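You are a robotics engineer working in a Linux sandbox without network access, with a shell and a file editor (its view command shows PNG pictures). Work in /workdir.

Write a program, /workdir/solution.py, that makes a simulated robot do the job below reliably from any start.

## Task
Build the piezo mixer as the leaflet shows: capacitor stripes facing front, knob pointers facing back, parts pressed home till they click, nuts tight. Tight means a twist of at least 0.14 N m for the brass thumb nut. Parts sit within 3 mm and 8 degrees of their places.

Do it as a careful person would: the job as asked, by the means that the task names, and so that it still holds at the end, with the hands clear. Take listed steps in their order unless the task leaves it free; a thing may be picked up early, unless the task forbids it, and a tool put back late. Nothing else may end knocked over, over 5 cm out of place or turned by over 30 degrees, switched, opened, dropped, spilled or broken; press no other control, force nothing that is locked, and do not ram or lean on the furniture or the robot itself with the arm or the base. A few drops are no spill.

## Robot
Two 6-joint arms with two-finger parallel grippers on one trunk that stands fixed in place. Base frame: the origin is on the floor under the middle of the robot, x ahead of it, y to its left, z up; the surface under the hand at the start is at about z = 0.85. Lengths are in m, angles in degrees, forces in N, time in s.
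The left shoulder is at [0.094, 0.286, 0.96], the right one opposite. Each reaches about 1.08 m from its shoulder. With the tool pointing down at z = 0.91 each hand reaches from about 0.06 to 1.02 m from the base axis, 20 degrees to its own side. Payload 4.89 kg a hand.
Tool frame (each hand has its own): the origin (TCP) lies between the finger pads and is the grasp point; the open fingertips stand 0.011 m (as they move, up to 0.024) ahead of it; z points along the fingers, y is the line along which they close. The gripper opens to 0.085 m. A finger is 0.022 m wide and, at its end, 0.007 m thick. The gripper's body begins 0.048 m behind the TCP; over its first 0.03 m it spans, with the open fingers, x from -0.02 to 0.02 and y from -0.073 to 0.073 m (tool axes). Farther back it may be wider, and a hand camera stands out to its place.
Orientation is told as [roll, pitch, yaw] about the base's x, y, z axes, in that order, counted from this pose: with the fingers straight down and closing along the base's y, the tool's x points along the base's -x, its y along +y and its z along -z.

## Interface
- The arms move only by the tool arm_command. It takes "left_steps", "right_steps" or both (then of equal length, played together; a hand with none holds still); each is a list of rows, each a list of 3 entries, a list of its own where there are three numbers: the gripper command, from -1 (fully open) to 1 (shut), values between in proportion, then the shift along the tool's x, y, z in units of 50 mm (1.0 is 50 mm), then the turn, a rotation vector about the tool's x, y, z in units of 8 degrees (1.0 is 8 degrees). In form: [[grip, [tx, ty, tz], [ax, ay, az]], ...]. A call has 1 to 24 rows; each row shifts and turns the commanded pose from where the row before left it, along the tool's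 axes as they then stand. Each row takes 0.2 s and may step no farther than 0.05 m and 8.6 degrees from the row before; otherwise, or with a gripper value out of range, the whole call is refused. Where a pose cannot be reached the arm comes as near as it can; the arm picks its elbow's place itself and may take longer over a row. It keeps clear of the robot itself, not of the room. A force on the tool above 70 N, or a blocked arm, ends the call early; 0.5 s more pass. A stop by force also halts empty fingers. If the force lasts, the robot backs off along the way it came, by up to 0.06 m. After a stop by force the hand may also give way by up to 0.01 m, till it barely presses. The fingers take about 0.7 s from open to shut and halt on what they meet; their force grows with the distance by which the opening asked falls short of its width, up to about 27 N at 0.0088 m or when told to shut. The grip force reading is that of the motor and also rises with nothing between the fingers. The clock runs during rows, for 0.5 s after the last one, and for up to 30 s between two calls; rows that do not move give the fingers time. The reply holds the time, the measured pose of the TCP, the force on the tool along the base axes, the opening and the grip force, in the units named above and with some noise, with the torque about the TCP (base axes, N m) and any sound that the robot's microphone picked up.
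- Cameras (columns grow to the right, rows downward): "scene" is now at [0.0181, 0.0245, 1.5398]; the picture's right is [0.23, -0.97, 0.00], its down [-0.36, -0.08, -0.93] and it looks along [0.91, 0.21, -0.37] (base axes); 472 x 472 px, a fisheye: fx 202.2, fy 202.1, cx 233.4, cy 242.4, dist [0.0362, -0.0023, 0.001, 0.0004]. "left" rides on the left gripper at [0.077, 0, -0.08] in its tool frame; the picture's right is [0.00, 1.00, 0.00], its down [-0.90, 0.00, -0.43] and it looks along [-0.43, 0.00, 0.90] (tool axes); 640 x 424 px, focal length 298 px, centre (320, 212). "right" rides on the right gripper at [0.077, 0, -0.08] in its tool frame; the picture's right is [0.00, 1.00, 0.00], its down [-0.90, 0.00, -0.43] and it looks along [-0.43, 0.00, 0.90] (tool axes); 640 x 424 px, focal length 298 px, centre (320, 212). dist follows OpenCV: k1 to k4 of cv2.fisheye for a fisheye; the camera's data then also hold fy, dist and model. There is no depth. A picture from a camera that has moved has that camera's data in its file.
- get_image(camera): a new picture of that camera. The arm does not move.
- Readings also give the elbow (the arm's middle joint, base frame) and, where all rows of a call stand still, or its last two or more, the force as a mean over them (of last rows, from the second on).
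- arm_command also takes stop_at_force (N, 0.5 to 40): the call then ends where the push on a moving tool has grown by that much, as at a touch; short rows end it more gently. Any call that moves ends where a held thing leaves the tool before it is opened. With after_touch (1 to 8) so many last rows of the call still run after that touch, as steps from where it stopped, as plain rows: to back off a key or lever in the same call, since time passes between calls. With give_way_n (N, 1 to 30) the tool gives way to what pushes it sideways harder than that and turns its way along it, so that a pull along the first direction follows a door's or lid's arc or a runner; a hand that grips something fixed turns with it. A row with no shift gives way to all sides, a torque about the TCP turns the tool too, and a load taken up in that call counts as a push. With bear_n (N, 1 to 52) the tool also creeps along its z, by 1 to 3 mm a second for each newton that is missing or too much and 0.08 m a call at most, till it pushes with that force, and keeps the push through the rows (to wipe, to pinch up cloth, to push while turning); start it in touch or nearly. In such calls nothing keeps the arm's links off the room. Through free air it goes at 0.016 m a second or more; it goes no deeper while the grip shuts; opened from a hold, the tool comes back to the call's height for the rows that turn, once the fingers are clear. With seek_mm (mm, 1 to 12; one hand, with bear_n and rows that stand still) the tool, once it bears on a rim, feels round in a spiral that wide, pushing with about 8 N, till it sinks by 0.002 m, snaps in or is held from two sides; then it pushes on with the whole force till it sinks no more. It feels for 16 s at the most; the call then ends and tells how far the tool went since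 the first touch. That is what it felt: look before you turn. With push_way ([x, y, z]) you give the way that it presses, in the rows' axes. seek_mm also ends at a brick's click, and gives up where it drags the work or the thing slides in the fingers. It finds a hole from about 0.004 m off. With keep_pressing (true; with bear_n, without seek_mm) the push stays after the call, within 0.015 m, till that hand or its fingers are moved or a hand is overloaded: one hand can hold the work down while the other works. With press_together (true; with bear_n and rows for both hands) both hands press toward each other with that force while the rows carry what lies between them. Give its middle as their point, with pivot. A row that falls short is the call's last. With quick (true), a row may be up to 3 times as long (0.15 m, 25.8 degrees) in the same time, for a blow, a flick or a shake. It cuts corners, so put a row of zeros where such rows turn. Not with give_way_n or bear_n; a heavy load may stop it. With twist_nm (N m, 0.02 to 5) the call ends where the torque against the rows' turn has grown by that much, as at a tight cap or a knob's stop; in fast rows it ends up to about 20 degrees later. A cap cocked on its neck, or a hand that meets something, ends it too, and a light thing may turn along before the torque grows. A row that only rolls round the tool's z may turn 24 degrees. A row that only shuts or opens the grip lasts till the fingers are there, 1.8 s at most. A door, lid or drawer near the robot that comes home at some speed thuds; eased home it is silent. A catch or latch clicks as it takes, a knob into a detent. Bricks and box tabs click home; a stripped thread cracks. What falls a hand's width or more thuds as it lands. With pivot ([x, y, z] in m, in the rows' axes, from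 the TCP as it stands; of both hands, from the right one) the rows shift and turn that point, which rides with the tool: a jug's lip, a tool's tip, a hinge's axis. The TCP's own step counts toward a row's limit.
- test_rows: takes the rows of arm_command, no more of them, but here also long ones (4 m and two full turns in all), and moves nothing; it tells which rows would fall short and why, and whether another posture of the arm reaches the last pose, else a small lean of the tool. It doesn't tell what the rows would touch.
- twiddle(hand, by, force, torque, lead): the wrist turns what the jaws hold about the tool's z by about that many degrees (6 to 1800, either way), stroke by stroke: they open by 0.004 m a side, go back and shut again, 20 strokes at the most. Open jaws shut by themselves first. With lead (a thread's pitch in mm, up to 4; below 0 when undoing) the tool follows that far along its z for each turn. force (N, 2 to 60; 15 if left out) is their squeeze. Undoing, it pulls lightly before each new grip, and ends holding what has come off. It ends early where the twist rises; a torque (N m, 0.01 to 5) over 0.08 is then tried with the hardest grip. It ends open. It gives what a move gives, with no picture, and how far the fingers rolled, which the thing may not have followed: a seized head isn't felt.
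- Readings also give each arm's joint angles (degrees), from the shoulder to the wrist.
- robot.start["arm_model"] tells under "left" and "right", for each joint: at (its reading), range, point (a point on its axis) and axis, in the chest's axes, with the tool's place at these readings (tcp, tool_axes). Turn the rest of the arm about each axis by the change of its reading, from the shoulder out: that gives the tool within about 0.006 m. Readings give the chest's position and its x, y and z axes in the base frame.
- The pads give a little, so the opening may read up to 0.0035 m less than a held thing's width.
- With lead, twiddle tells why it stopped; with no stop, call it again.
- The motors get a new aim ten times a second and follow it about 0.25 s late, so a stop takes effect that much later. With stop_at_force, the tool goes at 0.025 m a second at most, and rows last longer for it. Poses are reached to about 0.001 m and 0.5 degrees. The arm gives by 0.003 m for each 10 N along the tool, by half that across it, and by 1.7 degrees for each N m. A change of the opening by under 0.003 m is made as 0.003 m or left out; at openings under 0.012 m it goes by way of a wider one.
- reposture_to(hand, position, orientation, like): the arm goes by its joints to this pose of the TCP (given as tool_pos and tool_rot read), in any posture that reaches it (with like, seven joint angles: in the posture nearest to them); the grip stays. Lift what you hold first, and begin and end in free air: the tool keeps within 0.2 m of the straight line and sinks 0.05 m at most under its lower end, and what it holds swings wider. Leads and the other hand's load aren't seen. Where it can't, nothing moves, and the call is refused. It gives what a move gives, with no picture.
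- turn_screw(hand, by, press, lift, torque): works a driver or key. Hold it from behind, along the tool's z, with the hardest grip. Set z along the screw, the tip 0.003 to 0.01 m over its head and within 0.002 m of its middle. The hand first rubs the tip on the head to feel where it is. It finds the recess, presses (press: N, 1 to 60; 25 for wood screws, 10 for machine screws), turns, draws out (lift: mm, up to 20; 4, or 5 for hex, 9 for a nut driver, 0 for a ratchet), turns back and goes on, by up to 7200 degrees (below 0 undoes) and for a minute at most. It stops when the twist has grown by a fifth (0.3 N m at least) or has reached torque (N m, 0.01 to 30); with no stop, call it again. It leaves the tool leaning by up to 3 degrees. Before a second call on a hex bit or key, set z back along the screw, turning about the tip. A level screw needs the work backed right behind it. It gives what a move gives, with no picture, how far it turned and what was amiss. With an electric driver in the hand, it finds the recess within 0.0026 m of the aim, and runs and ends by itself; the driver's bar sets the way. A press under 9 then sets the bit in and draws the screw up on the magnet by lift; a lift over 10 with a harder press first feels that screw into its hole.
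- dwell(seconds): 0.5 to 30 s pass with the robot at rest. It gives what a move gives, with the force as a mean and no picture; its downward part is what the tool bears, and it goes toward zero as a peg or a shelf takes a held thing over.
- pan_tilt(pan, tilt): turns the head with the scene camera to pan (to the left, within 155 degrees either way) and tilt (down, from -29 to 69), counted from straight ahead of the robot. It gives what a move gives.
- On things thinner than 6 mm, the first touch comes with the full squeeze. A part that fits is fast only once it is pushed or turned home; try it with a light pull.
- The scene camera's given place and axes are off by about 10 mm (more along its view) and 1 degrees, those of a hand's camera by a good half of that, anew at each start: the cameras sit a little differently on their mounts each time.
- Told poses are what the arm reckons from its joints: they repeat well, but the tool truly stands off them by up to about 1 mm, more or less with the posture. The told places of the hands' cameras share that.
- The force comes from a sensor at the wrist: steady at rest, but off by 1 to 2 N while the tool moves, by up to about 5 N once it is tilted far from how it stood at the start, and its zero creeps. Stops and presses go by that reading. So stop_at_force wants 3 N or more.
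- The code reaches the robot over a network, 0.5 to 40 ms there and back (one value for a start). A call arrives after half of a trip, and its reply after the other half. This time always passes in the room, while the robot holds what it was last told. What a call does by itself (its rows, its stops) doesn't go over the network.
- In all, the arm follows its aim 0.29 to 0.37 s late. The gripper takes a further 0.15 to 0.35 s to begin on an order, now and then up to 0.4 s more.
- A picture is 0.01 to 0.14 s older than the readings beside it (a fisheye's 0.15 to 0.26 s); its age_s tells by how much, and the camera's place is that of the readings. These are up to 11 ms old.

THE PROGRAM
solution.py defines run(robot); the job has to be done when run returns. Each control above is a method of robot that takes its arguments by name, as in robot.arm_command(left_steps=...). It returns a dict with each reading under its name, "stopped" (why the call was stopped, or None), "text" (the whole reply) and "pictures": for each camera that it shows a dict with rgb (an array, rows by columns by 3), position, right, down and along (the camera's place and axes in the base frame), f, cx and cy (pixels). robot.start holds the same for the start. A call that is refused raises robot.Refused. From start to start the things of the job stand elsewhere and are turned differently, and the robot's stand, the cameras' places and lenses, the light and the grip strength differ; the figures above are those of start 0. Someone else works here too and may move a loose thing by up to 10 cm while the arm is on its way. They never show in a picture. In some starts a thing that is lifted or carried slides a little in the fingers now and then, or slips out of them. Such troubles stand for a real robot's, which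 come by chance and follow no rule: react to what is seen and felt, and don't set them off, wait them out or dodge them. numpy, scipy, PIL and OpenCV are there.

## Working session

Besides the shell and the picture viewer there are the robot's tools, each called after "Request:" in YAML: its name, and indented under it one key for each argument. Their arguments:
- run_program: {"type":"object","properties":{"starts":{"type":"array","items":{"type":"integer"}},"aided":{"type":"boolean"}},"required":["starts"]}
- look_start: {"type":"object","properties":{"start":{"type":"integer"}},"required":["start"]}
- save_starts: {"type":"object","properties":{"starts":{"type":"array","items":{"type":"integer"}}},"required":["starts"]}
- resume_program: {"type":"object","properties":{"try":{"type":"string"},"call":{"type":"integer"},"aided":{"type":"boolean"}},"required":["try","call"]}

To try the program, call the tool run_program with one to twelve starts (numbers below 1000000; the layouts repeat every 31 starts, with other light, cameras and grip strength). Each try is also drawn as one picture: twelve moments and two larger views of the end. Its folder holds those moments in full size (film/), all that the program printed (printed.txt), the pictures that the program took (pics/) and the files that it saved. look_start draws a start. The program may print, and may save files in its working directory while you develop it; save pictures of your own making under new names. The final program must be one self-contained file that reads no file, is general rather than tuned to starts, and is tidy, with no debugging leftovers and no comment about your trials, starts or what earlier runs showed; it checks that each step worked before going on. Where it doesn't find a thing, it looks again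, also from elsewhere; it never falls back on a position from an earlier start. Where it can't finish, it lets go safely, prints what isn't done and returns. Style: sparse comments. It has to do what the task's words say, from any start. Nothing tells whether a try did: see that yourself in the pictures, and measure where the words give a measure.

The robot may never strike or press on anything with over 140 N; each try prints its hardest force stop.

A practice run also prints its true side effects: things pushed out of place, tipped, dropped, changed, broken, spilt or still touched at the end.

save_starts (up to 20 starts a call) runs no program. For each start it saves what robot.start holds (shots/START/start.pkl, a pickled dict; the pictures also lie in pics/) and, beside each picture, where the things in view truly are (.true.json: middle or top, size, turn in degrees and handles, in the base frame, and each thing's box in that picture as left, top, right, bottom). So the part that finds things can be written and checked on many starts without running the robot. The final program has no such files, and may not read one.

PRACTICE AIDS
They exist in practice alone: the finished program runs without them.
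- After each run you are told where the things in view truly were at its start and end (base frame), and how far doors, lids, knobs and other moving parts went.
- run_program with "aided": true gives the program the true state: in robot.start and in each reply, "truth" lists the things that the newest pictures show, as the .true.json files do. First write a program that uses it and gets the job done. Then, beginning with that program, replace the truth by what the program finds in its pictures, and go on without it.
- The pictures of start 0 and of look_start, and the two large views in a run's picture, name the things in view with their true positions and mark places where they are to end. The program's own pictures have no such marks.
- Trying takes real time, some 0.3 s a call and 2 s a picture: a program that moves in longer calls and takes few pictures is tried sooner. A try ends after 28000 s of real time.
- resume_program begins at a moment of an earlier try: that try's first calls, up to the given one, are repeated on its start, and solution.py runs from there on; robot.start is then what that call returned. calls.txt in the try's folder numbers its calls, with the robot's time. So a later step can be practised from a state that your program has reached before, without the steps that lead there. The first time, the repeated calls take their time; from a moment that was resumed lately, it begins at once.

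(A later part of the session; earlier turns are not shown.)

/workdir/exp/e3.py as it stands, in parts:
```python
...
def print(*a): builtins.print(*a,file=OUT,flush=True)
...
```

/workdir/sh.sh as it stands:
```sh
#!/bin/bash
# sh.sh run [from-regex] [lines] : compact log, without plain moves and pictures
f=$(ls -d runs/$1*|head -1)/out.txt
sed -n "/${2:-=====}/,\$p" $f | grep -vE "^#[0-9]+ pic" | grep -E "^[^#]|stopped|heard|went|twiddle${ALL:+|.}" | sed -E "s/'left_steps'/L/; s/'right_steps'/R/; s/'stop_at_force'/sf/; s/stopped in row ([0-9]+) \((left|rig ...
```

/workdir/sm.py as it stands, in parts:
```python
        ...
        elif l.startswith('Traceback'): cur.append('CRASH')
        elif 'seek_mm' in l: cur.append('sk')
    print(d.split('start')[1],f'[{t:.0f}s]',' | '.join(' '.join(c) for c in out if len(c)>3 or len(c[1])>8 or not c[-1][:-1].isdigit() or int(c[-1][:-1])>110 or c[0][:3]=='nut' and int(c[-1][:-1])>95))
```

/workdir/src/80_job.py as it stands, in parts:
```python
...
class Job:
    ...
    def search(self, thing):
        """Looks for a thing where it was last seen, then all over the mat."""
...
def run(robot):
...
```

Request:
run_program:
  starts: [17,23,24,25,26,27,28,29,30,45,50,52]
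  aided: true

```text
start 17: the program ran to its end; ended at 1437 s after 702 calls; force stops 0; side effects: none; picture: runs/020_start17/film.png
truly, at the start (base frame, m): mixer chassis middle [0.626, 0.215, 0.887], turned 18.0 degrees; mixer panel middle [0.872, 0.157, 0.872], turned -89.0 degrees; block battery middle [0.788, 0.563, 0.859], turned 1.0 degrees; purple capacitor middle [0.728, 0.46, 0.873], turned -91.0 degrees; purple capacitor middle [0.727, 0.364, 0.873], turned -91.0 degrees; orange output module middle [0.942, 0.515, 0.862], turned -46.0 degrees; red channel card middle [0.898, 0.455, 0.856], turned 97.0 degrees; yellow channel card middle [0.811, 0.516, 0.856], turned -122.0 degrees; green channel card middle [0.873, 0.39, 0.856], turned 9.0 degrees; blue channel card middle [0.582, 0.39, 0.856], turned 96.0 degrees; brass thumb nut middle [0.618, 0.008, 0.855], turned -59.0 degrees; brass thumb nut middle [0.674, 0.037, 0.855], turned -84.0 degrees; brass thumb nut middle [0.702, -0.05, 0.855], turned -122.0 degrees; brass thumb nut middle [0.761, 0.016, 0.855], turned -72.0 degrees; red level knob middle [0.75, -0.065, 0.858], turned 178.0 degrees; yellow level knob middle [0.884, -0.004, 0.858], turned -151.0 degrees
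truly, at the end (base frame, m): mixer chassis middle [0.626, 0.214, 0.887], turned 18.0 degrees; mixer panel middle [0.626, 0.213, 0.92], turned 18.0 degrees; brass thumb nut middle [0.534, 0.118, 0.917], turned -54.0 degrees; brass thumb nut middle [0.756, 0.192, 0.917], turned 150.0 degrees; brass thumb nut middle [0.717, 0.309, 0.917], turned 100.0 degrees; red level knob middle [0.564, 0.145, 0.921], turned 17.0 degrees; yellow level knob middle [0.598, 0.156, 0.921], turned 16.0 degrees; green level knob middle [0.633, 0.168, 0.921], turned 17.0 degrees; blue level knob middle [0.667, 0.179, 0.921], turned 19.0 degrees; large black knob middle [0.707, 0.203, 0.921], turned 18.0 degrees; sponge middle [0.7, -0.43, 0.866]; sprung tester contact middle [0.69, -0.545, 0.868], slid to -0.0 (shut 0.0, open 0.003)
truly, parts that move: bottom left small parts cabinet drawer slides from 0 (shut) to 125 (open) mm: 0 at the start, 0 to 0 on the way, 0 at the end; middle left small parts cabinet drawer slides from 0 (shut) to 125 (open) mm: 0 at the start, 0 to 0 on the way, 0 at the end; bottom middle small parts cabinet drawer slides from 0 (shut) to 125 (open) mm: 0 at the start, 0 to 0 on the way, 0 at the end; middle middle small parts cabinet drawer slides from 0 (shut) to 125 (open) mm: 0 at the start, 0 to 0 on the way, 0 at the end; sprung tester contact slides from 0 (shut) to 3 (open) mm: -0 at the start, -0 to -0 on the way, -0 at the end
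real 2947 cpu 129 from 03:30:58

start 23: the program ran to its end; ended at 1456 s after 706 calls; force stops 0; side effects: none; picture: runs/020_start23/film.png
truly, at the start (base frame, m): mixer chassis middle [0.661, 0.198, 0.887], turned 180.0 degrees; mixer panel middle [0.909, 0.264, 0.872], turned 95.0 degrees; block battery middle [0.975, 0.452, 0.859], turned -45.0 degrees; purple capacitor middle [0.765, 0.51, 0.873], turned -90.0 degrees; orange output module middle [1.001, 0.533, 0.862], turned 45.0 degrees; red channel card middle [0.781, 0.36, 0.856], turned 179.0 degrees; yellow channel card middle [0.889, 0.577, 0.856], turned 163.0 degrees; green channel card middle [0.576, 0.428, 0.856], turned 61.0 degrees; blue channel card middle [0.947, 0.616, 0.856], turned 100.0 degrees; brass thumb nut middle [0.666, 0.084, 0.855], turned -164.0 degrees; brass thumb nut middle [0.616, 0.038, 0.855], turned -115.0 degrees; brass thumb nut middle [0.763, 0.088, 0.855], turned -114.0 degrees; brass thumb nut middle [0.686, 0.01, 0.855], turned -106.0 degrees; red level knob middle [0.727, 0.023, 0.858], turned -44.0 degrees; yellow level knob middle [0.969, 0.075, 0.858], turned 118.0 degrees; green level knob middle [0.821, 0.028, 0.858], turned -64.0 degrees
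truly, at the end (base frame, m): mixer chassis middle [0.661, 0.198, 0.887], turned 180.0 degrees; mixer panel middle [0.661, 0.197, 0.92], turned 180.0 degrees; brass thumb nut middle [0.543, 0.136, 0.917], turned 30.0 degrees; brass thumb nut middle [0.544, 0.26, 0.917], turned 21.0 degrees; yellow level knob middle [0.705, 0.243, 0.921], turned 178.0 degrees; green level knob middle [0.669, 0.244, 0.921], turned -178.0 degrees; blue level knob middle [0.633, 0.244, 0.921], turned 177.0 degrees; large black knob middle [0.587, 0.234, 0.921], turned -180.0 degrees
truly, parts that move: middle left small parts cabinet drawer slides from 0 (shut) to 125 (open) mm: 0 at the start, 0 to 0 on the way, 0 at the end; bottom left small parts cabinet drawer slides from 0 (shut) to 125 (open) mm: 0 at the start, 0 to 0 on the way, 0 at the end; middle middle small parts cabinet drawer slides from 0 (shut) to 125 (open) mm: 0 at the start, 0 to 0 on the way, 0 at the end; bottom middle small parts cabinet drawer slides from 0 (shut) to 125 (open) mm: 0 at the start, 0 to 0 on the way, 0 at the end
real 2949 cpu 131 from 03:32:10

start 24: the program ran to its end; ended at 1274 s after 643 calls; force stops 0; side effects: none; picture: runs/020_start24/film.png
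truly, at the start (base frame, m): mixer chassis middle [0.624, 0.165, 0.887], turned -94.0 degrees; mixer panel middle [0.898, 0.175, 0.872], turned -90.0 degrees; block battery middle [0.904, 0.349, 0.859], turned -115.0 degrees; purple capacitor middle [0.693, 0.44, 0.873], turned -86.0 degrees; purple capacitor middle [0.7, 0.345, 0.873], turned -86.0 degrees; orange output module middle [0.498, 0.404, 0.862], turned -74.0 degrees; red channel card middle [0.918, 0.505, 0.856], turned 172.0 degrees; yellow channel card middle [0.916, 0.433, 0.856], turned 54.0 degrees; green channel card middle [0.788, 0.172, 0.856], turned -174.0 degrees; blue channel card middle [0.688, 0.552, 0.856], turned -106.0 degrees; brass thumb nut middle [0.599, -0.08, 0.855], turned -101.0 degrees; brass thumb nut middle [0.784, 0.036, 0.855], turned 164.0 degrees; brass thumb nut middle [0.663, -0.082, 0.855], turned -138.0 degrees; red level knob middle [0.744, -0.074, 0.858], turned -86.0 degrees; yellow level knob middle [0.759, -0.016, 0.858], turned -126.0 degrees; green level knob middle [0.849, 0.013, 0.858], turned -83.0 degrees
truly, at the end (base frame, m): mixer chassis middle [0.623, 0.165, 0.887], turned -94.0 degrees; mixer panel middle [0.623, 0.165, 0.92], turned -93.0 degrees; brass thumb nut middle [0.568, 0.286, 0.917], turned 83.0 degrees; brass thumb nut middle [0.677, 0.044, 0.917], turned -17.0 degrees; brass thumb nut middle [0.692, 0.278, 0.917], turned -155.0 degrees; red level knob middle [0.582, 0.248, 0.921], turned -93.0 degrees; yellow level knob middle [0.58, 0.212, 0.921], turned -93.0 degrees; green level knob middle [0.577, 0.176, 0.921], turned -92.0 degrees; large black knob middle [0.582, 0.093, 0.921], turned -93.0 degrees; sponge middle [0.7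, -0.43, 0.866]; sprung tester contact middle [0.69, -0.545, 0.868], slid to -0.0 (shut 0.0, open 0.003)
truly, parts that move: bottom left small parts cabinet drawer slides from 0 (shut) to 125 (open) mm: 0 at the start, 0 to 0 on the way, 0 at the end; top left small parts cabinet drawer slides from 0 (shut) to 125 (open) mm: 0 at the start, 0 to 0 on the way, 0 at the end; sprung tester contact slides from 0 (shut) to 3 (open) mm: -0 at the start, -0 to -0 on the way, -0 at the end
real 2657 cpu 122 from 03:32:10

start 25: the program ran to its end; ended at 1369 s after 679 calls; force stops 0; side effects: none; picture: runs/020_start25/film.png
truly, at the start (base frame, m): mixer chassis middle [0.67, 0.287, 0.887], turned -169.0 degrees; mixer panel middle [0.923, 0.269, 0.872], turned -99.0 degrees; block battery middle [1.037, 0.523, 0.859], turned 11.0 degrees; purple capacitor middle [0.769, 0.568, 0.873], turned -90.0 degrees; purple capacitor middle [0.769, 0.472, 0.873], turned -90.0 degrees; orange output module middle [0.921, 0.452, 0.862], turned -102.0 degrees; red channel card middle [0.923, 0.526, 0.856], turned 79.0 degrees; yellow channel card middle [0.643, 0.438, 0.856], turned 140.0 degrees; green channel card middle [0.714, 0.454, 0.856], turned 4.0 degrees; blue channel card middle [0.682, 0.518, 0.856], turned -88.0 degrees; brass thumb nut middle [0.775, 0.131, 0.855], turned -84.0 degrees; brass thumb nut middle [0.622, 0.071, 0.855], turned 120.0 degrees; brass thumb nut middle [0.714, 0.07, 0.855], turned -105.0 degrees; brass thumb nut middle [0.689, 0.12, 0.855], turned -101.0 degrees; red level knob middle [0.764, 0.04, 0.858], turned -11.0 degrees; yellow level knob middle [0.847, 0.006, 0.858], turned 174.0 degrees
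truly, at the end (base frame, m): mixer chassis middle [0.668, 0.287, 0.887], turned -169.0 degrees; mixer panel middle [0.669, 0.287, 0.92], turned -168.0 degrees; brass thumb nut middle [0.541, 0.324, 0.917], turned 74.0 degrees; brass thumb nut middle [0.771, 0.371, 0.917], turned 3.0 degrees; brass thumb nut middle [0.566, 0.203, 0.917], turned 17.0 degrees; red level knob middle [0.737, 0.348, 0.921], turned -169.0 degrees; yellow level knob middle [0.702, 0.341, 0.921], turned -166.0 degrees; green level knob middle [0.667, 0.333, 0.921], turned -169.0 degrees; blue level knob middle [0.632, 0.326, 0.921], turned -168.0 degrees
truly, parts that move: middle left small parts cabinet drawer slides from 0 (shut) to 125 (open) mm: 0 at the start, 0 to 0 on the way, 0 at the end; bottom left small parts cabinet drawer slides from 0 (shut) to 125 (open) mm: 0 at the start, 0 to 0 on the way, 0 at the end; top left small parts cabinet drawer slides from 0 (shut) to 125 (open) mm: 0 at the start, 0 to 0 on the way, 0 at the end; middle middle small parts cabinet drawer slides from 0 (shut) to 125 (open) mm: 0 at the start, 0 to 0 on the way, 0 at the end; bottom middle small parts cabinet drawer slides from 0 (shut) to 125 (open) mm: 0 at the start, 0 to 0 on the way, 0 at the end
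real 2713 cpu 120 from 03:31:36

start 26: the program ran to its end; ended at 1255 s after 663 calls; force stops 0; side effects: none; picture: runs/020_start26/film.png
truly, at the start (base frame, m): mixer chassis middle [0.617, 0.232, 0.887], turned -76.0 degrees; mixer panel middle [0.888, 0.215, 0.872], turned -85.0 degrees; block battery middle [0.922, 0.394, 0.859], turned -178.0 degrees; purple capacitor middle [0.747, 0.516, 0.873], turned -88.0 degrees; purple capacitor middle [0.75, 0.42, 0.873], turned -88.0 degrees; orange output module middle [0.593, 0.436, 0.862], turned 101.0 degrees; red channel card middle [0.632, 0.508, 0.856], turned 134.0 degrees; yellow channel card middle [0.704, 0.61, 0.856], turned -45.0 degrees; green channel card middle [0.765, 0.345, 0.856], turned 166.0 degrees; blue channel card middle [0.888, 0.585, 0.856], turned 15.0 degrees; brass thumb nut middle [0.773, 0.167, 0.855], turned -115.0 degrees; brass thumb nut middle [0.688, 0.014, 0.855], turned -99.0 degrees; brass thumb nut middle [0.753, 0.114, 0.855], turned -60.0 degrees; brass thumb nut middle [0.693, -0.042, 0.855], turned -6.0 degrees; red level knob middle [0.955, 0.047, 0.858], turned -74.0 degrees; yellow level knob middle [0.765, 0.069, 0.858], turned -154.0 degrees
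truly, at the end (base frame, m): mixer chassis middle [0.614, 0.231, 0.887], turned -76.0 degrees; mixer panel middle [0.614, 0.231, 0.92], turned -76.0 degrees; brass thumb nut middle [0.582, 0.102, 0.917], turned 9.0 degrees; brass thumb nut middle [0.702, 0.133, 0.917], turned 75.0 degrees; red level knob middle [0.55, 0.297, 0.921], turned -74.0 degrees; yellow level knob middle [0.558, 0.263, 0.921], turned -76.0 degrees; green level knob middle [0.567, 0.228, 0.921], turned -79.0 degrees; blue level knob middle [0.576, 0.193, 0.921], turned -76.0 degrees; sponge middle [0.7, -0.38, 0.866]; battery tester middle [0.71, -0.52, 0.861], turned -90.0 degrees
truly, parts that move: middle left small parts cabinet drawer slides from 0 (shut) to 125 (open) mm: 0 at the start, 0 to 0 on the way, 0 at the end; bottom left small parts cabinet drawer slides from 0 (shut) to 125 (open) mm: 0 at the start, 0 to 0 on the way, 0 at the end; top left small parts cabinet drawer slides from 0 (shut) to 125 (open) mm: 0 at the start, 0 to 0 on the way, 0 at the end
real 2572 cpu 124 from 03:32:11

start 27: the program ran to its end; ended at 1400 s after 748 calls; force stops 0; side effects: none; picture: runs/020_start27/film.png
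truly, at the start (base frame, m): mixer chassis middle [0.46, 0.186, 0.887], turned -103.0 degrees; mixer panel middle [0.748, 0.175, 0.872], turned -90.0 degrees; block battery middle [0.483, 0.409, 0.859], turned 164.0 degrees; purple capacitor middle [0.65, 0.47, 0.873], turned -112.0 degrees; purple capacitor middle [0.614, 0.381, 0.873], turned -112.0 degrees; orange output module middle [0.621, 0.294, 0.862], turned -103.0 degrees; red channel card middle [0.568, 0.462, 0.856], turned -51.0 degrees; yellow channel card middle [0.631, 0.185, 0.856], turned -4.0 degrees; green channel card middle [0.712, 0.556, 0.856], turned -125.0 degrees; blue channel card middle [0.803, 0.502, 0.856], turned 96.0 degrees; brass thumb nut middle [0.502, 0.002, 0.855], turned -163.0 degrees; brass thumb nut middle [0.435, -0.033, 0.855], turned -106.0 degrees; brass thumb nut middle [0.629, -0.005, 0.855], turned -2.0 degrees; brass thumb nut middle [0.561, -0.08, 0.855], turned -105.0 degrees; red level knob middle [0.6, 0.038, 0.858], turned -45.0 degrees; yellow level knob middle [0.608, -0.06, 0.858], turned 163.0 degrees
truly, at the end (base frame, m): mixer chassis middle [0.458, 0.185, 0.887], turned -104.0 degrees; mixer panel middle [0.458, 0.185, 0.92], turned -104.0 degrees; brass thumb nut middle [0.371, 0.085, 0.917], turned 30.0 degrees; brass thumb nut middle [0.491, 0.056, 0.917], turned 122.0 degrees; red level knob middle [0.432, 0.273, 0.921], turned -103.0 degrees; yellow level knob middle [0.424, 0.238, 0.92], turned -105.0 degrees; green level knob middle [0.416, 0.203, 0.921], turned -102.0 degrees; blue level knob middle [0.407, 0.168, 0.921], turned -102.0 degrees; large black knob middle [0.406, 0.121, 0.921], turned -101.0 degrees; sponge middle [0.55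, -0.43, 0.866]; battery tester middle [0.56, -0.57, 0.861], turned -90.0 degrees; white battery cell middle [0.665, -0.358, 0.859], turned 0.0 degrees; purple battery cell middle [0.665, -0.328, 0.859], turned 0.0 degrees; blue parts tray middle [0.665, -0.34, 0.861], turned -90.0 degrees; green battery cell middle [0.665, -0.298, 0.859], turned 0.0 degrees; grey scrap tray middle [0.675, -0.54, 0.862], turned -90.0 degrees
truly, parts that move: top left small parts cabinet drawer slides from 0 (shut) to 125 (open) mm: 0 at the start, 0 to 0 on the way, 0 at the end; middle left small parts cabinet drawer slides from 0 (shut) to 125 (open) mm: 0 at the start, 0 to 0 on the way, 0 at the end; bottom left small parts cabinet drawer slides from 0 (shut) to 125 (open) mm: 0 at the start, 0 to 0 on the way, 0 at the end
real 2821 cpu 132 from 03:32:12

start 28: the program ran to its end; ended at 1439 s after 721 calls; force stops 0; side effects: none; picture: runs/020_start28/film.png
truly, at the start (base frame, m): mixer chassis middle [0.761, 0.174, 0.887], turned -88.0 degrees; mixer panel middle [0.948, 0.175, 0.872], turned -90.0 degrees; block battery middle [0.941, 0.524, 0.859], turned 57.0 degrees; purple capacitor middle [0.774, 0.459, 0.873], turned -93.0 degrees; purple capacitor middle [0.769, 0.363, 0.873], turned -93.0 degrees; red channel card middle [0.581, 0.23, 0.856], turned 37.0 degrees; green channel card middle [0.932, 0.376, 0.856], turned -113.0 degrees; blue channel card middle [0.58, 0.43, 0.856], turned 168.0 degrees; brass thumb nut middle [0.674, -0.026, 0.855], turned -104.0 degrees; brass thumb nut middle [0.646, -0.091, 0.855], turned -56.0 degrees; brass thumb nut middle [0.734, -0.015, 0.855], turned -61.0 degrees; brass thumb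 nut middle [0.817, -0.049, 0.855], turned -115.0 degrees; red level knob middle [0.917, -0.065, 0.858], turned -68.0 degrees; yellow level knob middle [0.926, -0.007, 0.858], turned -167.0 degrees; green level knob middle [0.827, 0.002, 0.858], turned -82.0 degrees; blue level knob middle [0.775, -0.135, 0.858], turned -174.0 degrees
truly, at the end (base frame, m): mixer chassis middle [0.759, 0.175, 0.887], turned -88.0 degrees; mixer panel middle [0.759, 0.175, 0.92], turned -88.0 degrees; orange output module middle [0.773, 0.093, 0.881], turned -88.0 degrees; brass thumb nut middle [0.7, 0.056, 0.917], turned 26.0 degrees; brass thumb nut middle [0.824, 0.06, 0.917], turned 118.0 degrees; red level knob middle [0.71, 0.253, 0.921], turned -89.0 degrees; yellow level knob middle [0.711, 0.217, 0.921], turned -89.0 degrees; green level knob middle [0.712, 0.181, 0.921], turned -87.0 degrees; blue level knob middle [0.713, 0.145, 0.921], turned -89.0 degrees; large black knob middle [0.725, 0.1, 0.921], turned -88.0 degrees
truly, parts that move: middle left small parts cabinet drawer slides from 0 (shut) to 125 (open) mm: 0 at the start, 0 to 0 on the way, 0 at the end; bottom left small parts cabinet drawer slides from 0 (shut) to 125 (open) mm: 0 at the start, 0 to 0 on the way, 0 at the end; bottom middle small parts cabinet drawer slides from 0 (shut) to 125 (open) mm: 0 at the start, 0 to 0 on the way, 0 at the end
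real 2955 cpu 130 from 03:30:58

start 29: the program ran to its end; ended at 1311 s after 680 calls; force stops 0; side effects: none; picture: runs/020_start29/film.png
truly, at the start (base frame, m): mixer chassis middle [0.663, 0.164, 0.887], turned 153.0 degrees; mixer panel middle [0.943, 0.184, 0.872], turned -88.0 degrees; block battery middle [0.9, 0.538, 0.859], turned -10.0 degrees; purple capacitor middle [0.774, 0.458, 0.873], turned -89.0 degrees; purple capacitor middle [0.775, 0.362, 0.873], turned -89.0 degrees; orange output module middle [0.61, 0.511, 0.862], turned 147.0 degrees; red channel card middle [0.934, 0.372, 0.856], turned -90.0 degrees; yellow channel card middle [0.746, 0.542, 0.856], turned -138.0 degrees; green channel card middle [0.618, 0.36, 0.856], turned -68.0 degrees; blue channel card middle [0.685, 0.478, 0.856], turned -100.0 degrees; brass thumb nut middle [0.637, -0.012, 0.855], turned -109.0 degrees; brass thumb nut middle [0.677, -0.109, 0.855], turned -20.0 degrees; brass thumb nut middle [0.686, -0.056, 0.855], turned 11.0 degrees; brass thumb nut middle [0.715, -0.012, 0.855], turned 141.0 degrees; red level knob middle [0.905, -0.059, 0.858], turned -115.0 degrees; yellow level knob middle [0.85, -0.067, 0.858], turned -160.0 degrees
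truly, at the end (base frame, m): mixer chassis middle [0.66, 0.163, 0.887], turned 153.0 degrees; mixer panel middle [0.661, 0.163, 0.92], turned 153.0 degrees; block battery middle [0.692, 0.089, 0.877], turned 153.0 degrees; brass thumb nut middle [0.585, 0.272, 0.917], turned 76.0 degrees; brass thumb nut middle [0.736, 0.055, 0.917], turned -92.0 degrees; red level knob middle [0.752, 0.168, 0.921], turned 154.0 degrees; yellow level knob middle [0.72, 0.184, 0.921], turned 155.0 degrees; green level knob middle [0.688, 0.201, 0.921], turned 152.0 degrees
truly, parts that move: middle left small parts cabinet drawer slides from 0 (shut) to 125 (open) mm: 0 at the start, 0 to 0 on the way, 0 at the end; bottom left small parts cabinet drawer slides from 0 (shut) to 125 (open) mm: 0 at the start, 0 to 0 on the way, 0 at the end; bottom middle small parts cabinet drawer slides from 0 (shut) to 125 (open) mm: 0 at the start, 0 to 0 on the way, 0 at the end
real 2612 cpu 122 from 03:31:35

start 30: the program ran to its end; ended at 1513 s after 790 calls; force stops 0; side effects: none; picture: runs/020_start30/film.png
truly, at the start (base frame, m): mixer chassis middle [0.537, 0.163, 0.887], turned -80.0 degrees; mixer panel middle [0.747, 0.155, 0.872], turned -93.0 degrees; block battery middle [0.451, 0.356, 0.859], turned -144.0 degrees; purple capacitor middle [0.569, 0.468, 0.873], turned -90.0 degrees; purple capacitor middle [0.584, 0.336, 0.861], turned 26.0 degrees; orange output module middle [0.397, 0.48, 0.862], turned 51.0 degrees; red channel card middle [0.691, 0.531, 0.856], turned 125.0 degrees; yellow channel card middle [0.615, 0.469, 0.866], turned -6.0 degrees; green channel card middle [0.728, 0.402, 0.856], turned -91.0 degrees;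 blue channel card middle [0.776, 0.34, 0.856], turned 169.0 degrees; brass thumb nut middle [0.486, -0.032, 0.855], turned -97.0 degrees; brass thumb nut middle [0.553, -0.034, 0.855], turned -74.0 degrees; brass thumb nut middle [0.602, -0.016, 0.855], turned -117.0 degrees; brass thumb nut middle [0.494, -0.076, 0.855], turned -104.0 degrees; red level knob middle [0.625, -0.077, 0.858], turned -48.0 degrees; yellow level knob middle [0.684, -0.09, 0.858], turned -173.0 degrees
truly, at the end (base frame, m): mixer chassis middle [0.535, 0.163, 0.887], turned -80.0 degrees; mixer panel middle [0.535, 0.163, 0.92], turned -80.0 degrees; brass thumb nut middle [0.494, 0.037, 0.917], turned 25.0 degrees; brass thumb nut middle [0.576, 0.289, 0.917], turned 112.0 degrees; brass thumb nut middle [0.453, 0.267, 0.917], turned 17.0 degrees; red level knob middle [0.476, 0.234, 0.921], turned -80.0 degrees; yellow level knob middle [0.482, 0.198, 0.921], turned -82.0 degrees; green level knob middle [0.488, 0.163, 0.921], turned -79.0 degrees; large black knob middle [0.512, 0.084, 0.921], turned -77.0 degrees; sponge middle [0.55, -0.43, 0.866]; battery tester middle [0.56, -0.57, 0.861], turned -90.0 degrees; white battery cell middle [0.665, -0.358, 0.859], turned 0.0 degrees; purple battery cell middle [0.665, -0.328, 0.859], turned 0.0 degrees; blue parts tray middle [0.665, -0.34, 0.861], turned -90.0 degrees; green battery cell middle [0.665, -0.298, 0.859], turned 0.0 degrees; grey scrap tray middle [0.675, -0.54, 0.862], turned -90.0 degrees
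truly, parts that move: top left small parts cabinet drawer slides from 0 (shut) to 125 (open) mm: 0 at the start, 0 to 0 on the way, 0 at the end; bottom left small parts cabinet drawer slides from 0 (shut) to 125 (open) mm: 0 at the start, 0 to 0 on the way, 0 at the end; middle left small parts cabinet drawer slides from 0 (shut) to 125 (open) mm: 0 at the start, 0 to 0 on the way, 0 at the end
real 3030 cpu 144 from 03:30:58

start 45: the program ran to its end; ended at 518 s after 275 calls; force stops 0; side effects: none; picture: runs/020_start45/film.png
truly, at the start (base frame, m): mixer chassis middle [0.77, 0.175, 0.887], turned -90.0 degrees; mixer panel middle [0.94, 0.161, 0.872], turned -91.0 degrees; block battery middle [0.918, 0.343, 0.859], turned -11.0 degrees; purple capacitor middle [0.769, 0.468, 0.873], turned -90.0 degrees; purple capacitor middle [0.767, 0.317, 0.861], turned -86.0 degrees; orange output module middle [0.662, 0.515, 0.862], turned 108.0 degrees; red channel card middle [0.725, 0.402, 0.856], turned -1.0 degrees; yellow channel card middle [0.643, 0.242, 0.856], turned 73.0 degrees; green channel card middle [0.673, 0.353, 0.856], turned 24.0 degrees; blue channel card middle [1.026, 0.455, 0.856], turned -19.0 degrees; brass thumb nut middle [0.685, 0.003, 0.855], turned -81.0 degrees; brass thumb nut middle [0.662, -0.046, 0.855], turned 173.0 degrees; brass thumb nut middle [0.781, -0.002, 0.855], turned -83.0 degrees; brass thumb nut middle [0.726, -0.064, 0.855], turned -108.0 degrees; red level knob middle [0.846, -0.119, 0.858], turned -54.0 degrees; yellow level knob middle [0.901, -0.02, 0.858], turned -180.0 degrees
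truly, at the end (base frame, m): mixer chassis middle [0.769, 0.175, 0.887], turned -91.0 degrees; mixer panel middle [0.94, 0.161, 0.872], turned -91.0 degrees; block battery middle [0.822, 0.237, 0.877], turned -91.0 degrees; purple capacitor middle [0.82, 0.125, 0.885], turned -91.0 degrees; purple capacitor middle [0.821, 0.167, 0.885], turned -91.0 degrees; orange output module middle [0.776, 0.094, 0.888], turned -1.0 degrees; yellow channel card middle [0.643, 0.242, 0.856], turned 73.0 degrees; brass thumb nut middle [0.685, 0.003, 0.855], turned -81.0 degrees; brass thumb nut middle [0.662, -0.046, 0.855], turned 173.0 degrees; brass thumb nut middle [0.781, -0.002, 0.855], turned -83.0 degrees; brass thumb nut middle [0.726, -0.064, 0.855], turned -108.0 degrees; red level knob middle [0.846, -0.119, 0.858], turned -54.0 degrees; yellow level knob middle [0.901, -0.02, 0.858], turned -180.0 degrees; green level knob middle [0.83, -0.07, 0.858], turned -102.0 degrees; large black knob middle [0.944, -0.105, 0.858], turned -156.0 degrees; panel rest middle [0.94, 0.161, 0.856], turned -91.0 degrees
Stopped: the module didn't click home. Not done: module, red card, yellow card, green card, blue card, panel, nut, nut, nut, nut, red knob, yellow knob, green knob, blue knob, black knob
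real 1233 cpu 97 from 03:31:37

start 50: the program ran to its end; ended at 1318 s after 674 calls; force stops 0; side effects: none; picture: runs/020_start50/film.png
truly, at the start (base frame, m): mixer chassis middle [0.57, 0.275, 0.887], turned -90.0 degrees; mixer panel middle [0.745, 0.274, 0.872], turned -92.0 degrees; block battery middle [0.721, 0.451, 0.859], turned -92.0 degrees; purple capacitor middle [0.569, 0.568, 0.873], turned -90.0 degrees; purple capacitor middle [0.474, 0.442, 0.861], turned 88.0 degrees; orange output module middle [0.802, 0.532, 0.862], turned -140.0 degrees; red channel card middle [0.437, 0.292, 0.856], turned 163.0 degrees; yellow channel card middle [0.726, 0.525, 0.856], turned 10.0 degrees; blue channel card middle [0.498, 0.518, 0.856], turned 68.0 degrees; brass thumb nut middle [0.457, 0.115, 0.855], turned 46.0 degrees; brass thumb nut middle [0.521, 0.057, 0.855], turned -78.0 degrees; brass thumb nut middle [0.588, 0.118, 0.855], turned -91.0 degrees; brass thumb nut middle [0.519, -0.012, 0.855], turned -165.0 degrees; red level knob middle [0.764, 0.112, 0.858], turned -82.0 degrees; yellow level knob middle [0.703, 0.071, 0.858], turned -162.0 degrees; green level knob middle [0.609, 0.063, 0.858], turned -70.0 degrees
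truly, at the end (base frame, m): mixer chassis middle [0.569, 0.274, 0.887], turned -90.0 degrees; mixer panel middle [0.569, 0.274, 0.92], turned -90.0 degrees; brass thumb nut middle [0.507, 0.157, 0.917], turned 171.0 degrees; brass thumb nut middle [0.631, 0.157, 0.917], turned 78.0 degrees; red level knob middle [0.524, 0.354, 0.921], turned -89.0 degrees; yellow level knob middle [0.523, 0.318, 0.921], turned -92.0 degrees; green level knob middle [0.523, 0.282, 0.921], turned -90.0 degrees; blue level knob middle [0.523, 0.246, 0.921], turned -91.0 degrees; large black knob middle [0.533, 0.2, 0.921], turned -90.0 degrees; sprung tester contact middle [0.54, -0.445, 0.868], slid to -0.0 (shut 0.0, open 0.003); sponge middle [0.55, -0.33, 0.866]; battery tester middle [0.56, -0.47, 0.861], turned -90.0 degrees; grey scrap tray middle [0.675, -0.44, 0.862], turned -90.0 degrees; white battery cell middle [0.665, -0.258, 0.859], turned 0.0 degrees; blue parts tray middle [0.665, -0.24, 0.861], turned -90.0 degrees; purple battery cell middle [0.665, -0.228, 0.859], turned 0.0 degrees
truly, parts that move: middle left small parts cabinet drawer slides from 0 (shut) to 125 (open) mm: 0 at the start, 0 to 0 on the way, 0 at the end; sprung tester contact slides from 0 (shut) to 3 (open) mm: -0 at the start, -0 to -0 on the way, -0 at the end
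real 2685 cpu 122 from 03:31:37

start 52: the program ran to its end; ended at 1287 s after 677 calls; force stops 0; side effects: none; picture: runs/020_start52/film.png
truly, at the start (base frame, m): mixer chassis middle [0.779, 0.183, 0.887], turned -90.0 degrees; mixer panel middle [0.948, 0.175, 0.872], turned -90.0 degrees; block battery middle [0.973, 0.455, 0.859], turned 49.0 degrees; purple capacitor middle [0.763, 0.461, 0.873], turned -98.0 degrees; purple capacitor middle [0.749, 0.366, 0.873], turned -98.0 degrees; orange output module middle [0.912, 0.415, 0.862], turned 156.0 degrees; red channel card middle [0.77, 0.542, 0.856], turned 123.0 degrees; yellow channel card middle [0.906, 0.345, 0.856], turned -47.0 degrees; green channel card middle [0.58, 0.225, 0.856], turned -112.0 degrees; blue channel card middle [0.988, 0.368, 0.856], turned 56.0 degrees; brass thumb nut middle [0.651, 0.093, 0.855], turned -56.0 degrees; brass thumb nut middle [0.742, -0.053, 0.855], turned 77.0 degrees; brass thumb nut middle [0.808, -0.021, 0.855], turned -77.0 degrees; brass thumb nut middle [0.752, -0.103, 0.855], turned -79.0 degrees; red level knob middle [0.987, -0.025, 0.858], turned -84.0 degrees; yellow level knob middle [0.807, -0.063, 0.858], turned 168.0 degrees
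truly, at the end (base frame, m): mixer chassis middle [0.778, 0.183, 0.887], turned -90.0 degrees; mixer panel middle [0.779, 0.183, 0.92], turned -90.0 degrees; brass thumb nut middle [0.839, 0.3, 0.917], turned 93.0 degrees; brass thumb nut middle [0.841, 0.066, 0.917], turned -90.0 degrees; brass thumb nut middle [0.715, 0.299, 0.917], turned 81.0 degrees; red level knob middle [0.732, 0.262, 0.921], turned -88.0 degrees; yellow level knob middle [0.732, 0.226, 0.921], turned -91.0 degrees; green level knob middle [0.732, 0.19, 0.921], turned -87.0 degrees; blue level knob middle [0.732, 0.154, 0.921], turned -92.0 degrees; large black knob middle [0.743, 0.109, 0.921], turned -88.0 degrees
truly, parts that move: middle middle small parts cabinet drawer slides from 0 (shut) to 125 (open) mm: 0 at the start, 0 to 0 on the way, 0 at the end; bottom middle small parts cabinet drawer slides from 0 (shut) to 125 (open) mm: 0 at the start, 0 to 0 on the way, 0 at the end; top middle small parts cabinet drawer slides from 0 (shut) to 125 (open) mm: 0 at the start, 0 to 0 on the way, 0 at the end; bottom left small parts cabinet drawer slides from 0 (shut) to 125 (open) mm: 0 at the start, 0 to 0 on the way, 0 at the end
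real 2701 cpu 138 from 03:30:58
```

```bash
cd /workdir && export OMP_NUM_THREADS=1 PYTHONPATH=/workdir:$PYTHONPATH && sed -i "s/elif 'seek_mm' in l: cur.append('sk')/elif l.startswith('  touched'): cur.append('T')\n        elif l.startswith('  guess'): cur.append('guess')/" sm.py && cat > sm2.py <<'E'
"sm2.py runprefix : only the steps where something unusual happened"
import sys,subprocess,re
for l in subprocess.run([sys.executable,'/workdir/sm.py',sys.argv[1]],capture_output=True,text=True).stdout.splitlines():
    head,_,rest=l.partition('] ')
    print(head+']',' | '.join(p for p in rest.split(' | ') if re.search(r'!!|noclick|tap|guess|doubt|CRASH|T .*T |~ .*~ |y\S+ y\S+ y',p)))
E
python sm2.py 020;  W=165 bash sh.sh 020_start45 "===== module" 50 | grep -v "^ alt"
```

```text
17 [1437s] bluk: R0.2 T noclick slid y0.1 tapT y0.2 59s
23 [1456s] cap: L3.0 T noclick slid !!#79 the capacitor isn't in its seat!! L0.3R6.3 T 136s
24 [1274s] nut: R0.8 !!#416 the nut slipped out of the fingers!! L0.8 T 150s
25 [1369s] 
26 [1255s] yelc: L7.4~ !!#145 the yellow card slipped out of the fingers!! L4.6~ L6.3~ R0.5L6.6 T 118s | bluc: L3.2~ L4.7~ R0.6L6.7 T 100s
27 [1400s] cap: L2.3 T noclick slid !!#78 the capacitor isn't in its seat!! R0.7~ R0.0L6.1 T 173s | grec: L4.7~ L0.5R6.7 !!#285 the arm didn't get to its goal!! !!#288 the green card slipped out of the fingers!! L0.7R6.7 T 108s | yelk: L0.2 slid T noclick y4.1 y-0.4 48s
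28 [1439s] 
29 [1311s] 
30 [1513s] cap: R1.7 L2.5 !!#67 the capacitor slipped out of the fingers!! !!#76 there is no way to take the capacitor!! L1.7R5.4 L1.6R4.8 T 181s | cap: L6.7R4.7 L7.5R6.5 !!#139 the fingers didn't close on the capacitor as expected!! L4.4R7.0 T 116s | mod: L0.5 doubt-yellow guess T 52s | redc: L4.7~ doubt-yellow L0.8R6.6 T 93s | yelc: L9.1~ !!#276 the yellow card slipped out of the fingers!! L15.5~ !!#296 the fingers didn't close on the yellow card as expected!! L6.3~ L0.8R6.6 T 148s
45 [518s] cap: L4.4~ R0.4L5.1 !!#77 the capacitor can't be taken over as it is held!! R0.3L5.4 slid T !!#132 the capacitor stands too high!! tapT 192s | mod: L4.4 slid T noclick !!#189 the module isn't in its seat!! L5.2 T noclick slid tapF !!#228 the module didn't click home!! tapF !!#237 the module didn't click home!! tapF !!#246 the module didn't click home!! tapF !!#255 the module didn't click home!! tapF !!#263 the module didn't click home!! tapF !!#272 the module didn't click home!!
50 [1318s] cap: L0.4R6.2 doubt-blue T 77s
52 [1287s] redk: R3.4~ R3.4~ L0.2 T y1.7 68s
===== module cpu 88
plan module True [('left', (4.4), ([6.7, 0 , 28.8, -4.2, 0 , -9.1]))]
 track module [-2.3 1.4 0 0 0 0.5] f0.79 l1.93 2584 E[0.1 -0.2 -0.5] tilt 0/0 yaw -0.0
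 track module [0.1 0.1 0 0 0 0.2] f0.78 l1.92 3634 E[0.3 -0.1 -0.5] tilt 0/0 yaw 0.2
 held module [-0.1 0 0 0 0 0 ] f0.62 l1.88 E[0.4 0.1 -0.4] tilt 0/0 yaw 0.1
 held module [-0.1 0 0 0 0 0 ] f0.59 l1.74 E[0.4 -0.4 -0.3] tilt 0/0 yaw -0.5
 track chassis [0.8 -1.1 0 0 0 0 ] f0.54 l1.38 121471 E[1.4 0.2 0 ] tilt 0/0 yaw -0.3
 held module [-0.1 0 0 0 0 0 ] f0.56 l1.79 E[0.5 -0.1 0.3] tilt 0/0 yaw -0.4
 SLID module [-1.1 -0.1 1.3 0 -2.1 0 ] f0.71 l1.68 E[1.8 -0.3 -0.4] tilt 2/0 yaw -0.4
 track chassis [-0.2 -0.1 0 0 0 0 ] f0.47 l1.21 187426 E[1.2 0.1 0 ] tilt 0/0 yaw -0.3
#181 t345.2 {L: 6, sf: 5} p[0.777, 0.0931, 0.9133] F[2.5, 1.1, 0.4] w28.0 g31.7 STOP@5
 touched [1.5 -0.2 7.7 -0.2 -0.1 0.3] E[2.2 -0.2 -0.8] tilt 0/2 yaw 0.0
#182 t362.5 {L: 6, 'bear_n': 26.157999999999998, 'seek_mm': 2} p[0.7743, 0.0938, 0.9107] F[6.5, 0.9, 8.3] w28.0 g31.9 went: [-0.0023, 0.0007, -0.0008]
 pressed False [-0.4 0.2 5.3 -0.4 -1.4 2 ] E[1.3 0.3 -1.1] tilt 1/2 yaw 0.6
 held module [-0.3 0.1 0 0 0.1 0 ] f0.79 l1.86 E[1.6 0.4 -1 ] tilt 1/2 yaw 0.6
#186 t367.8 {L: 6, sf: 4} p[0.7747, 0.0935, 0.911] F[0.8, 2.0, 2.4] w28.3 g31.8 STOP@2
 track chassis [-0.7 0.4 0 0 0 -0.6] f0.50 l1.33 122350 E[1.5 -0.4 0 ] tilt 0/0 yaw 0.1
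 seated module [1 -0.4 6.2 0 0 0 ] f0.57 l1.94 E[2.2 -1.1 -1.3] tilt 0/1 yaw 0.1
TROUBLE the module isn't in its seat
found module [783.1 96.1 887.1] [0 0 -10] True 1.93 E[3.1 2.1 -0.9] tilt 180/1 yaw 0.4
found module [780.9 92.7 888.6] [-4.5 -0.8 8.9] False 1.56 E[0.9 -1.3 0.6] tilt 27/1 yaw -8.8
plan module True [('left', (5.2), ([0 , -0.6, 30.6, 0 , 0 , -10 ]))]
 track module [0.4 -0.2 0.2 9.1 -1.4 -0.1] f0.58 l1.80 2731 E[1.2 -2.2 1.1] tilt 18/1 yaw -8.8
 track module [-0.4 0.1 0 0.7 0.2 -1.1] f0.53 l1.77 3395 E[0.8 -2.2 1.1] tilt 18/1 yaw -9.9
 held module [0.3 0 0 0 0 0 ] f0.34 l1.48 E[3.4 -2.5 0.2] tilt 18/6 yaw 0.8
 held module [0.2 0 0 0 0 0 ] f0.31 l1.08 E[3.3 -1.9 -0.5] tilt 0/16 yaw -0.0
 track chassis [-0.3 -0.1 0 0 0 0.2] f0.60 l1.49 98833 E[1.2 -0.6 0 ] tilt 0/0 yaw 0.2
 held module [0 0 0 0 0 -0] f0.37 l1.49 E[3.6 -1.3 -0.6] tilt 0/17 yaw -0.6
 track chassis [-0.1 0 0 0 0 -0.1] f0.56 l1.46 132613 E[1.1 -0.6 0 ] tilt 0/0 yaw 0.2
#216 t406.9 {L: 6, sf: 5} p[0.7817, 0.0931, 0.9177] F[0.2, 0.5, 0.6] w29.7 g31.8 STOP@3
 touched [0 -0.1 10 0.1 0.1 -0.2] E[3.9 -1.9 -0.5] tilt 0/17 yaw -1.0
#217 t424.1 {L: 6, 'bear_n': 26.404, 'seek_mm': 2} p[0.7825, 0.0951, 0.9171] F[-3.1, 0.6, 8.3] w29.7 g31.6 went: [0.001, 0.0019, -0.0004]
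 pressed False [2 1.8 4.6 0 -0.4 -0.3] E[2.9 0.1 -3.9] tilt 0/8 yaw -0.1
 held module [-0.4 -0.2 -0.1 0 0 0 ] f0.43 l1.88 E[3.2 -0.1 -3.8] tilt 0/8 yaw -0.1
 SLID module [1.8 0.1 -2.5 0 5.6 0 ] f0.67 l1.81 E[1.5 0.1 -1.4] tilt 5/8 yaw -0.1
#221 t429.3 {L: 6, sf: 4} p[0.783, 0.094, 0.9123] F[-0.3, 1.0, 1.2] w28.0 g32.1 STOP@2
 track chassis [0.3 0.2 0 0 0 0 ] f0.58 l1.49 105018 E[1.4 -0.4 0 ] tilt 0/0 yaw 0.2
 seated module [0.2 1.2 0.7 0 0 0 ] f0.55 l1.97 E[5.4 0.6 -6.7] tilt 0/0 yaw 0.2
#228 t442.4 {L: 16, sf: 36} p[0.7814, 0.0924, 0.9236] F[0.0, 0.3, 3.9] w0.0 g22.7 STOP@16
 tapped False 7.330899505107347
TROUBLE the module didn't click home
 track chassis [0.1 -0.3 0 0 0 0 ] f0.60 l1.48 104726 E[1.5 -0.8 0 ] tilt 0/0 yaw 0.2
```

```bash
cd /workdir && for r in 020_start45:180:186 020_start23:62:72 020_start27:62:72; do IFS=: read a b c <<<$r; sed -n "/^#$b /,/^#$c /p" runs/$a/out.txt | grep -v "alt\|pic" | sed -E "s/ r[0-9.]+ //; s/stopped in row ([0-9]+).*/STOP\1/; s/_steps'//; s/the (left|right) tool went since the first touch/went/" | cut -c1-150; echo; done; grep -B3 -A0 "'stop_at_force': 4}" runs/020_start24/out.txt | grep -A1 "twist_nm" | sed -E "s/ r[0-9.]+ //; s/stopped in row ([0-9]+).*/STOP\1/; s/_steps'//"| cut -c1-150
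```

```text
#180 t343.7 {'left: 1, 'stop_at_force': 6} p[0.7756, 0.0927, 0.9148] F[-0.5, 1.3, 0.0] w28.0 g31.9
#181 t345.2 {'left: 6, 'stop_at_force': 5} p[0.777, 0.0931, 0.9133] F[2.5, 1.1, 0.4] w28.0 g31.7 STOP5
  touched [ 1.5 -0.2  7.7 -0.2 -0.1  0.3] E[ 2.2 -0.2 -0.8] tilt 0/2 yaw 0.0
#182 t362.5 {'left: 6, 'bear_n': 26.157999999999998, 'seek_mm': 2} p[0.7743, 0.0938, 0.9107] F[6.5, 0.9, 8.3] w28.0 g31.9 went: [-0.0023, 0.0007, -0.0
#183 t364.1 {'left: 5, 'bear_n': 6} p[0.7747, 0.0934, 0.911] F[0.3, 2.7, 5.8] w28.0 g31.9
#184 t366.8 {'left: 10, 'bear_n': 26.157999999999998} p[0.7745, 0.0934, 0.9108] F[-2.8, 4.7, 26.4] w28.3 g31.4
  pressed False [-0.4  0.2  5.3 -0.4 -1.4  2. ] E[ 1.3  0.3 -1.1] tilt 1/2 yaw 0.6
  held module [-0.3  0.1 -0.   0.   0.1 -0. ] f0.79 l1.86 E[ 1.6  0.4 -1. ] tilt 1/2 yaw 0.6
#186 t367.8 {'left: 6, 'stop_at_force': 4} p[0.7747, 0.0935, 0.911] F[0.8, 2.0, 2.4] w28.3 g31.8 STOP2

#62 t160.7 {'left: 1} p[0.7666, 0.5998, 0.8936] F[-2.2, -0.2, 0.7] w22.0 g22.5
  held capacitor [ 0.   0.2  0.   0.  -0.   0.1] f0.59 l1.19 E[-0.1 -2.  -0.1] tilt 0/0 yaw 4.9
#64 t162.1 {'left: 3} p[0.766, 0.5999, 0.9743] F[-1.9, -0.1, -0.1] w22.0 g22.5
#65 t165.2 {'left: 12} p[0.6039, 0.1458, 0.9741] F[1.9, 1.7, -2.0] w22.0 g22.6
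  held capacitor [ 0.2 -0.   0.  -0.  -0.  -0.1] f0.61 l1.11 E[-2.   0.2  0.3] tilt 0/0 yaw 5.7
  track chassis [ 0.1  0.  -0.  -0.  -0.  -0.2] f0.64 l1.61 94259 E[-0.4 -0.2 -0. ] tilt 0/0 yaw -0.4
#67 t168.6 {'left: 2, 'stop_at_force': 6} p[0.6063, 0.1461, 0.9193] F[1.1, 0.5, -2.5] w22.0 g23.3
  held capacitor [ 0.1 -0.   0.  -0.  -0.  -0.1] f0.59 l0.43 E[-2.7  0.3 -0.5] tilt 0/0 yaw 5.4
  track chassis [-0.2  0.  -0.   0.  -0.   0. ] f0.50 l1.53 128659 E[-0.6 -0.1 -0. ] tilt 0/0 yaw -0.4
#69 t170.1 {'left: 1, 'stop_at_force': 6} p[0.6065, 0.1458, 0.9137] F[1.1, 1.4, -2.5] w22.0 g22.6
#70 t170.9 {'left: 1, 'stop_at_force': 6} p[0.6064, 0.146, 0.9136] F[2.3, 1.1, -2.8] w21.6 g22.7
#71 t172.0 {'left: 6, 'stop_at_force': 5} p[0.6058, 0.1458, 0.9135] F[2.4, 1.2, -2.7] w21.6 g23.2 STOP3
  touched [ 0.  -0.4  7.8 -0.1 -0.5 -0.2] E[-1.   0.  -0.3] tilt 0/5 yaw 6.4
#72 t189.2 {'left: 6, 'bear_n': 12, 'seek_mm': 2} p[0.6054, 0.1434, 0.9098] F[2.7, 4.7, 2.9] w21.6 g22.9 went: [-0.001, -0.0028, -0.0031]

#62 t127.4 {'left: 3} p[0.6479, 0.4674, 0.9738] F[-0.3, 0.6, -0.4] w21.5 g30.9
#63 t130.1 {'left: 10} p[0.4991, 0.1236, 0.9734] F[0.2, 1.0, -0.5] w21.5 g30.3
  held capacitor [ 0.1  0.1  0.   0.2 -0.   0.6] f0.59 l1.09 E[-0.7  0.2  0.1] tilt 0/0 yaw 7.3
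  track chassis [-0.2 -0.3  0.  -0.   0.   0. ] f0.59 l1.62 80510 E[-1.4  1.  -0. ] tilt 0/0 yaw -0.0
#65 t133.4 {'left: 2, 'stop_at_force': 6} p[0.498, 0.1244, 0.9193] F[0.0, 0.2, 0.5] w21.5 g31.1
  held capacitor [-0.   0.1 -0.   0.1 -0.   0.4] f0.57 l0.64 E[-0.7  0.1  0. ] tilt 0/0 yaw 6.4
  track chassis [ 0.5 -0.1  0.  -0.   0.   0. ] f0.54 l1.59 110948 E[-0.9  0.9 -0. ] tilt 0/0 yaw -0.0
#67 t134.8 {'left: 1, 'stop_at_force': 6} p[0.4979, 0.1232, 0.9148] F[-0.1, 1.1, 0.4] w21.5 g30.6
#68 t135.6 {'left: 1, 'stop_at_force': 6} p[0.4979, 0.1242, 0.9136] F[-0.2, 1.1, 0.4] w21.5 g30.5
#69 t136.4 {'left: 1, 'stop_at_force': 6} p[0.4992, 0.1237, 0.9149] F[0.0, 1.0, 0.0] w21.5 g30.7
#70 t137.9 {'left: 6, 'stop_at_force': 5} p[0.4992, 0.1236, 0.9118] F[0.1, 1.6, 0.7] w21.5 g31.0 STOP5
  touched [ 1.3 -0.4  6.6 -0.3 -0.4  0.2] E[-0.5  0.2 -0.5] tilt 1/1 yaw 7.2
#71 t155.1 {'left: 6, 'bear_n': 12, 'seek_mm': 2} p[0.4988, 0.1264, 0.9103] F[2.7, -0.3, 7.9] w21.5 g30.5 went: [-0.0005, 0.0025, -0.0015]
#72 t156.7 {'left: 5, 'bear_n': 6} p[0.4988, 0.1261, 0.9102] F[3.1, 5.5, 6.3] w21.5 g31.5

#317 t591.8 {'left: 24, 'bear_n': 4, 'twist_nm': 0.1} p[0.5706, 0.2856, 0.9423] F[2.2, -2.6, 3.8] w20.0 g45.4
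#318 t596.0 {'left: 18, 'bear_n': 4, 'twist_nm': 0.1} p[0.5696, 0.2858, 0.9419] F[0.2, 0.1, 3.9] w20.0 g45.4
#319 t597.7 {'left: 6, 'stop_at_force': 4} p[0.5696, 0.2858, 0.9419] F[0.0, 0.0, 0.3] w20.0 g45.2 STOP6
--
#371 t713.0 {'right: 24, 'bear_n': 4, 'twist_nm': 0.1} p[0.5541, 0.0522, 0.9428] F[0.6, -3.3, 3.2] w20.4 g44.5
#372 t716.7 {'right: 15, 'bear_n': 4, 'twist_nm': 0.1} p[0.5534, 0.052, 0.9425] F[1.9, -2.3, 3.1] w20.4 g44.6
#373 t718.4 {'right: 6, 'stop_at_force': 4} p[0.5534, 0.052, 0.9425] F[0.0, -0.7, 0.5] w20.4 g45.0 STOP6
--
#442 t865.5 {'left: 24, 'bear_n': 4, 'twist_nm': 0.1} p[0.6772, 0.043, 0.9427] F[2.0, -2.5, 3.3] w20.8 g45.1
#443 t869.6 {'left: 17, 'bear_n': 4, 'twist_nm': 0.1} p[0.6767, 0.0434, 0.9424] F[3.2, -3.5, 3.6] w20.8 g45.0
#444 t871.0 {'left: 6, 'stop_at_force': 4} p[0.6767, 0.0434, 0.9424] F[1.3, -1.2, 1.2] w20.8 g44.6 STOP5
--
#499 t995.9 {'left: 24, 'bear_n': 4, 'twist_nm': 0.1} p[0.6931, 0.2767, 0.9425] F[0.3, -0.4, 3.6] w20.0 g45.2
#500 t1000.0 {'left: 17, 'bear_n': 4, 'twist_nm': 0.1} p[0.6925, 0.2769, 0.9422] F[0.1, 0.0, 5.3] w20.0 g45.1
#501 t1001.8 {'left: 6, 'stop_at_force': 4} p[0.6925, 0.2769, 0.9422] F[0.6, -0.4, -0.3] w20.0 g44.8 STOP6
```

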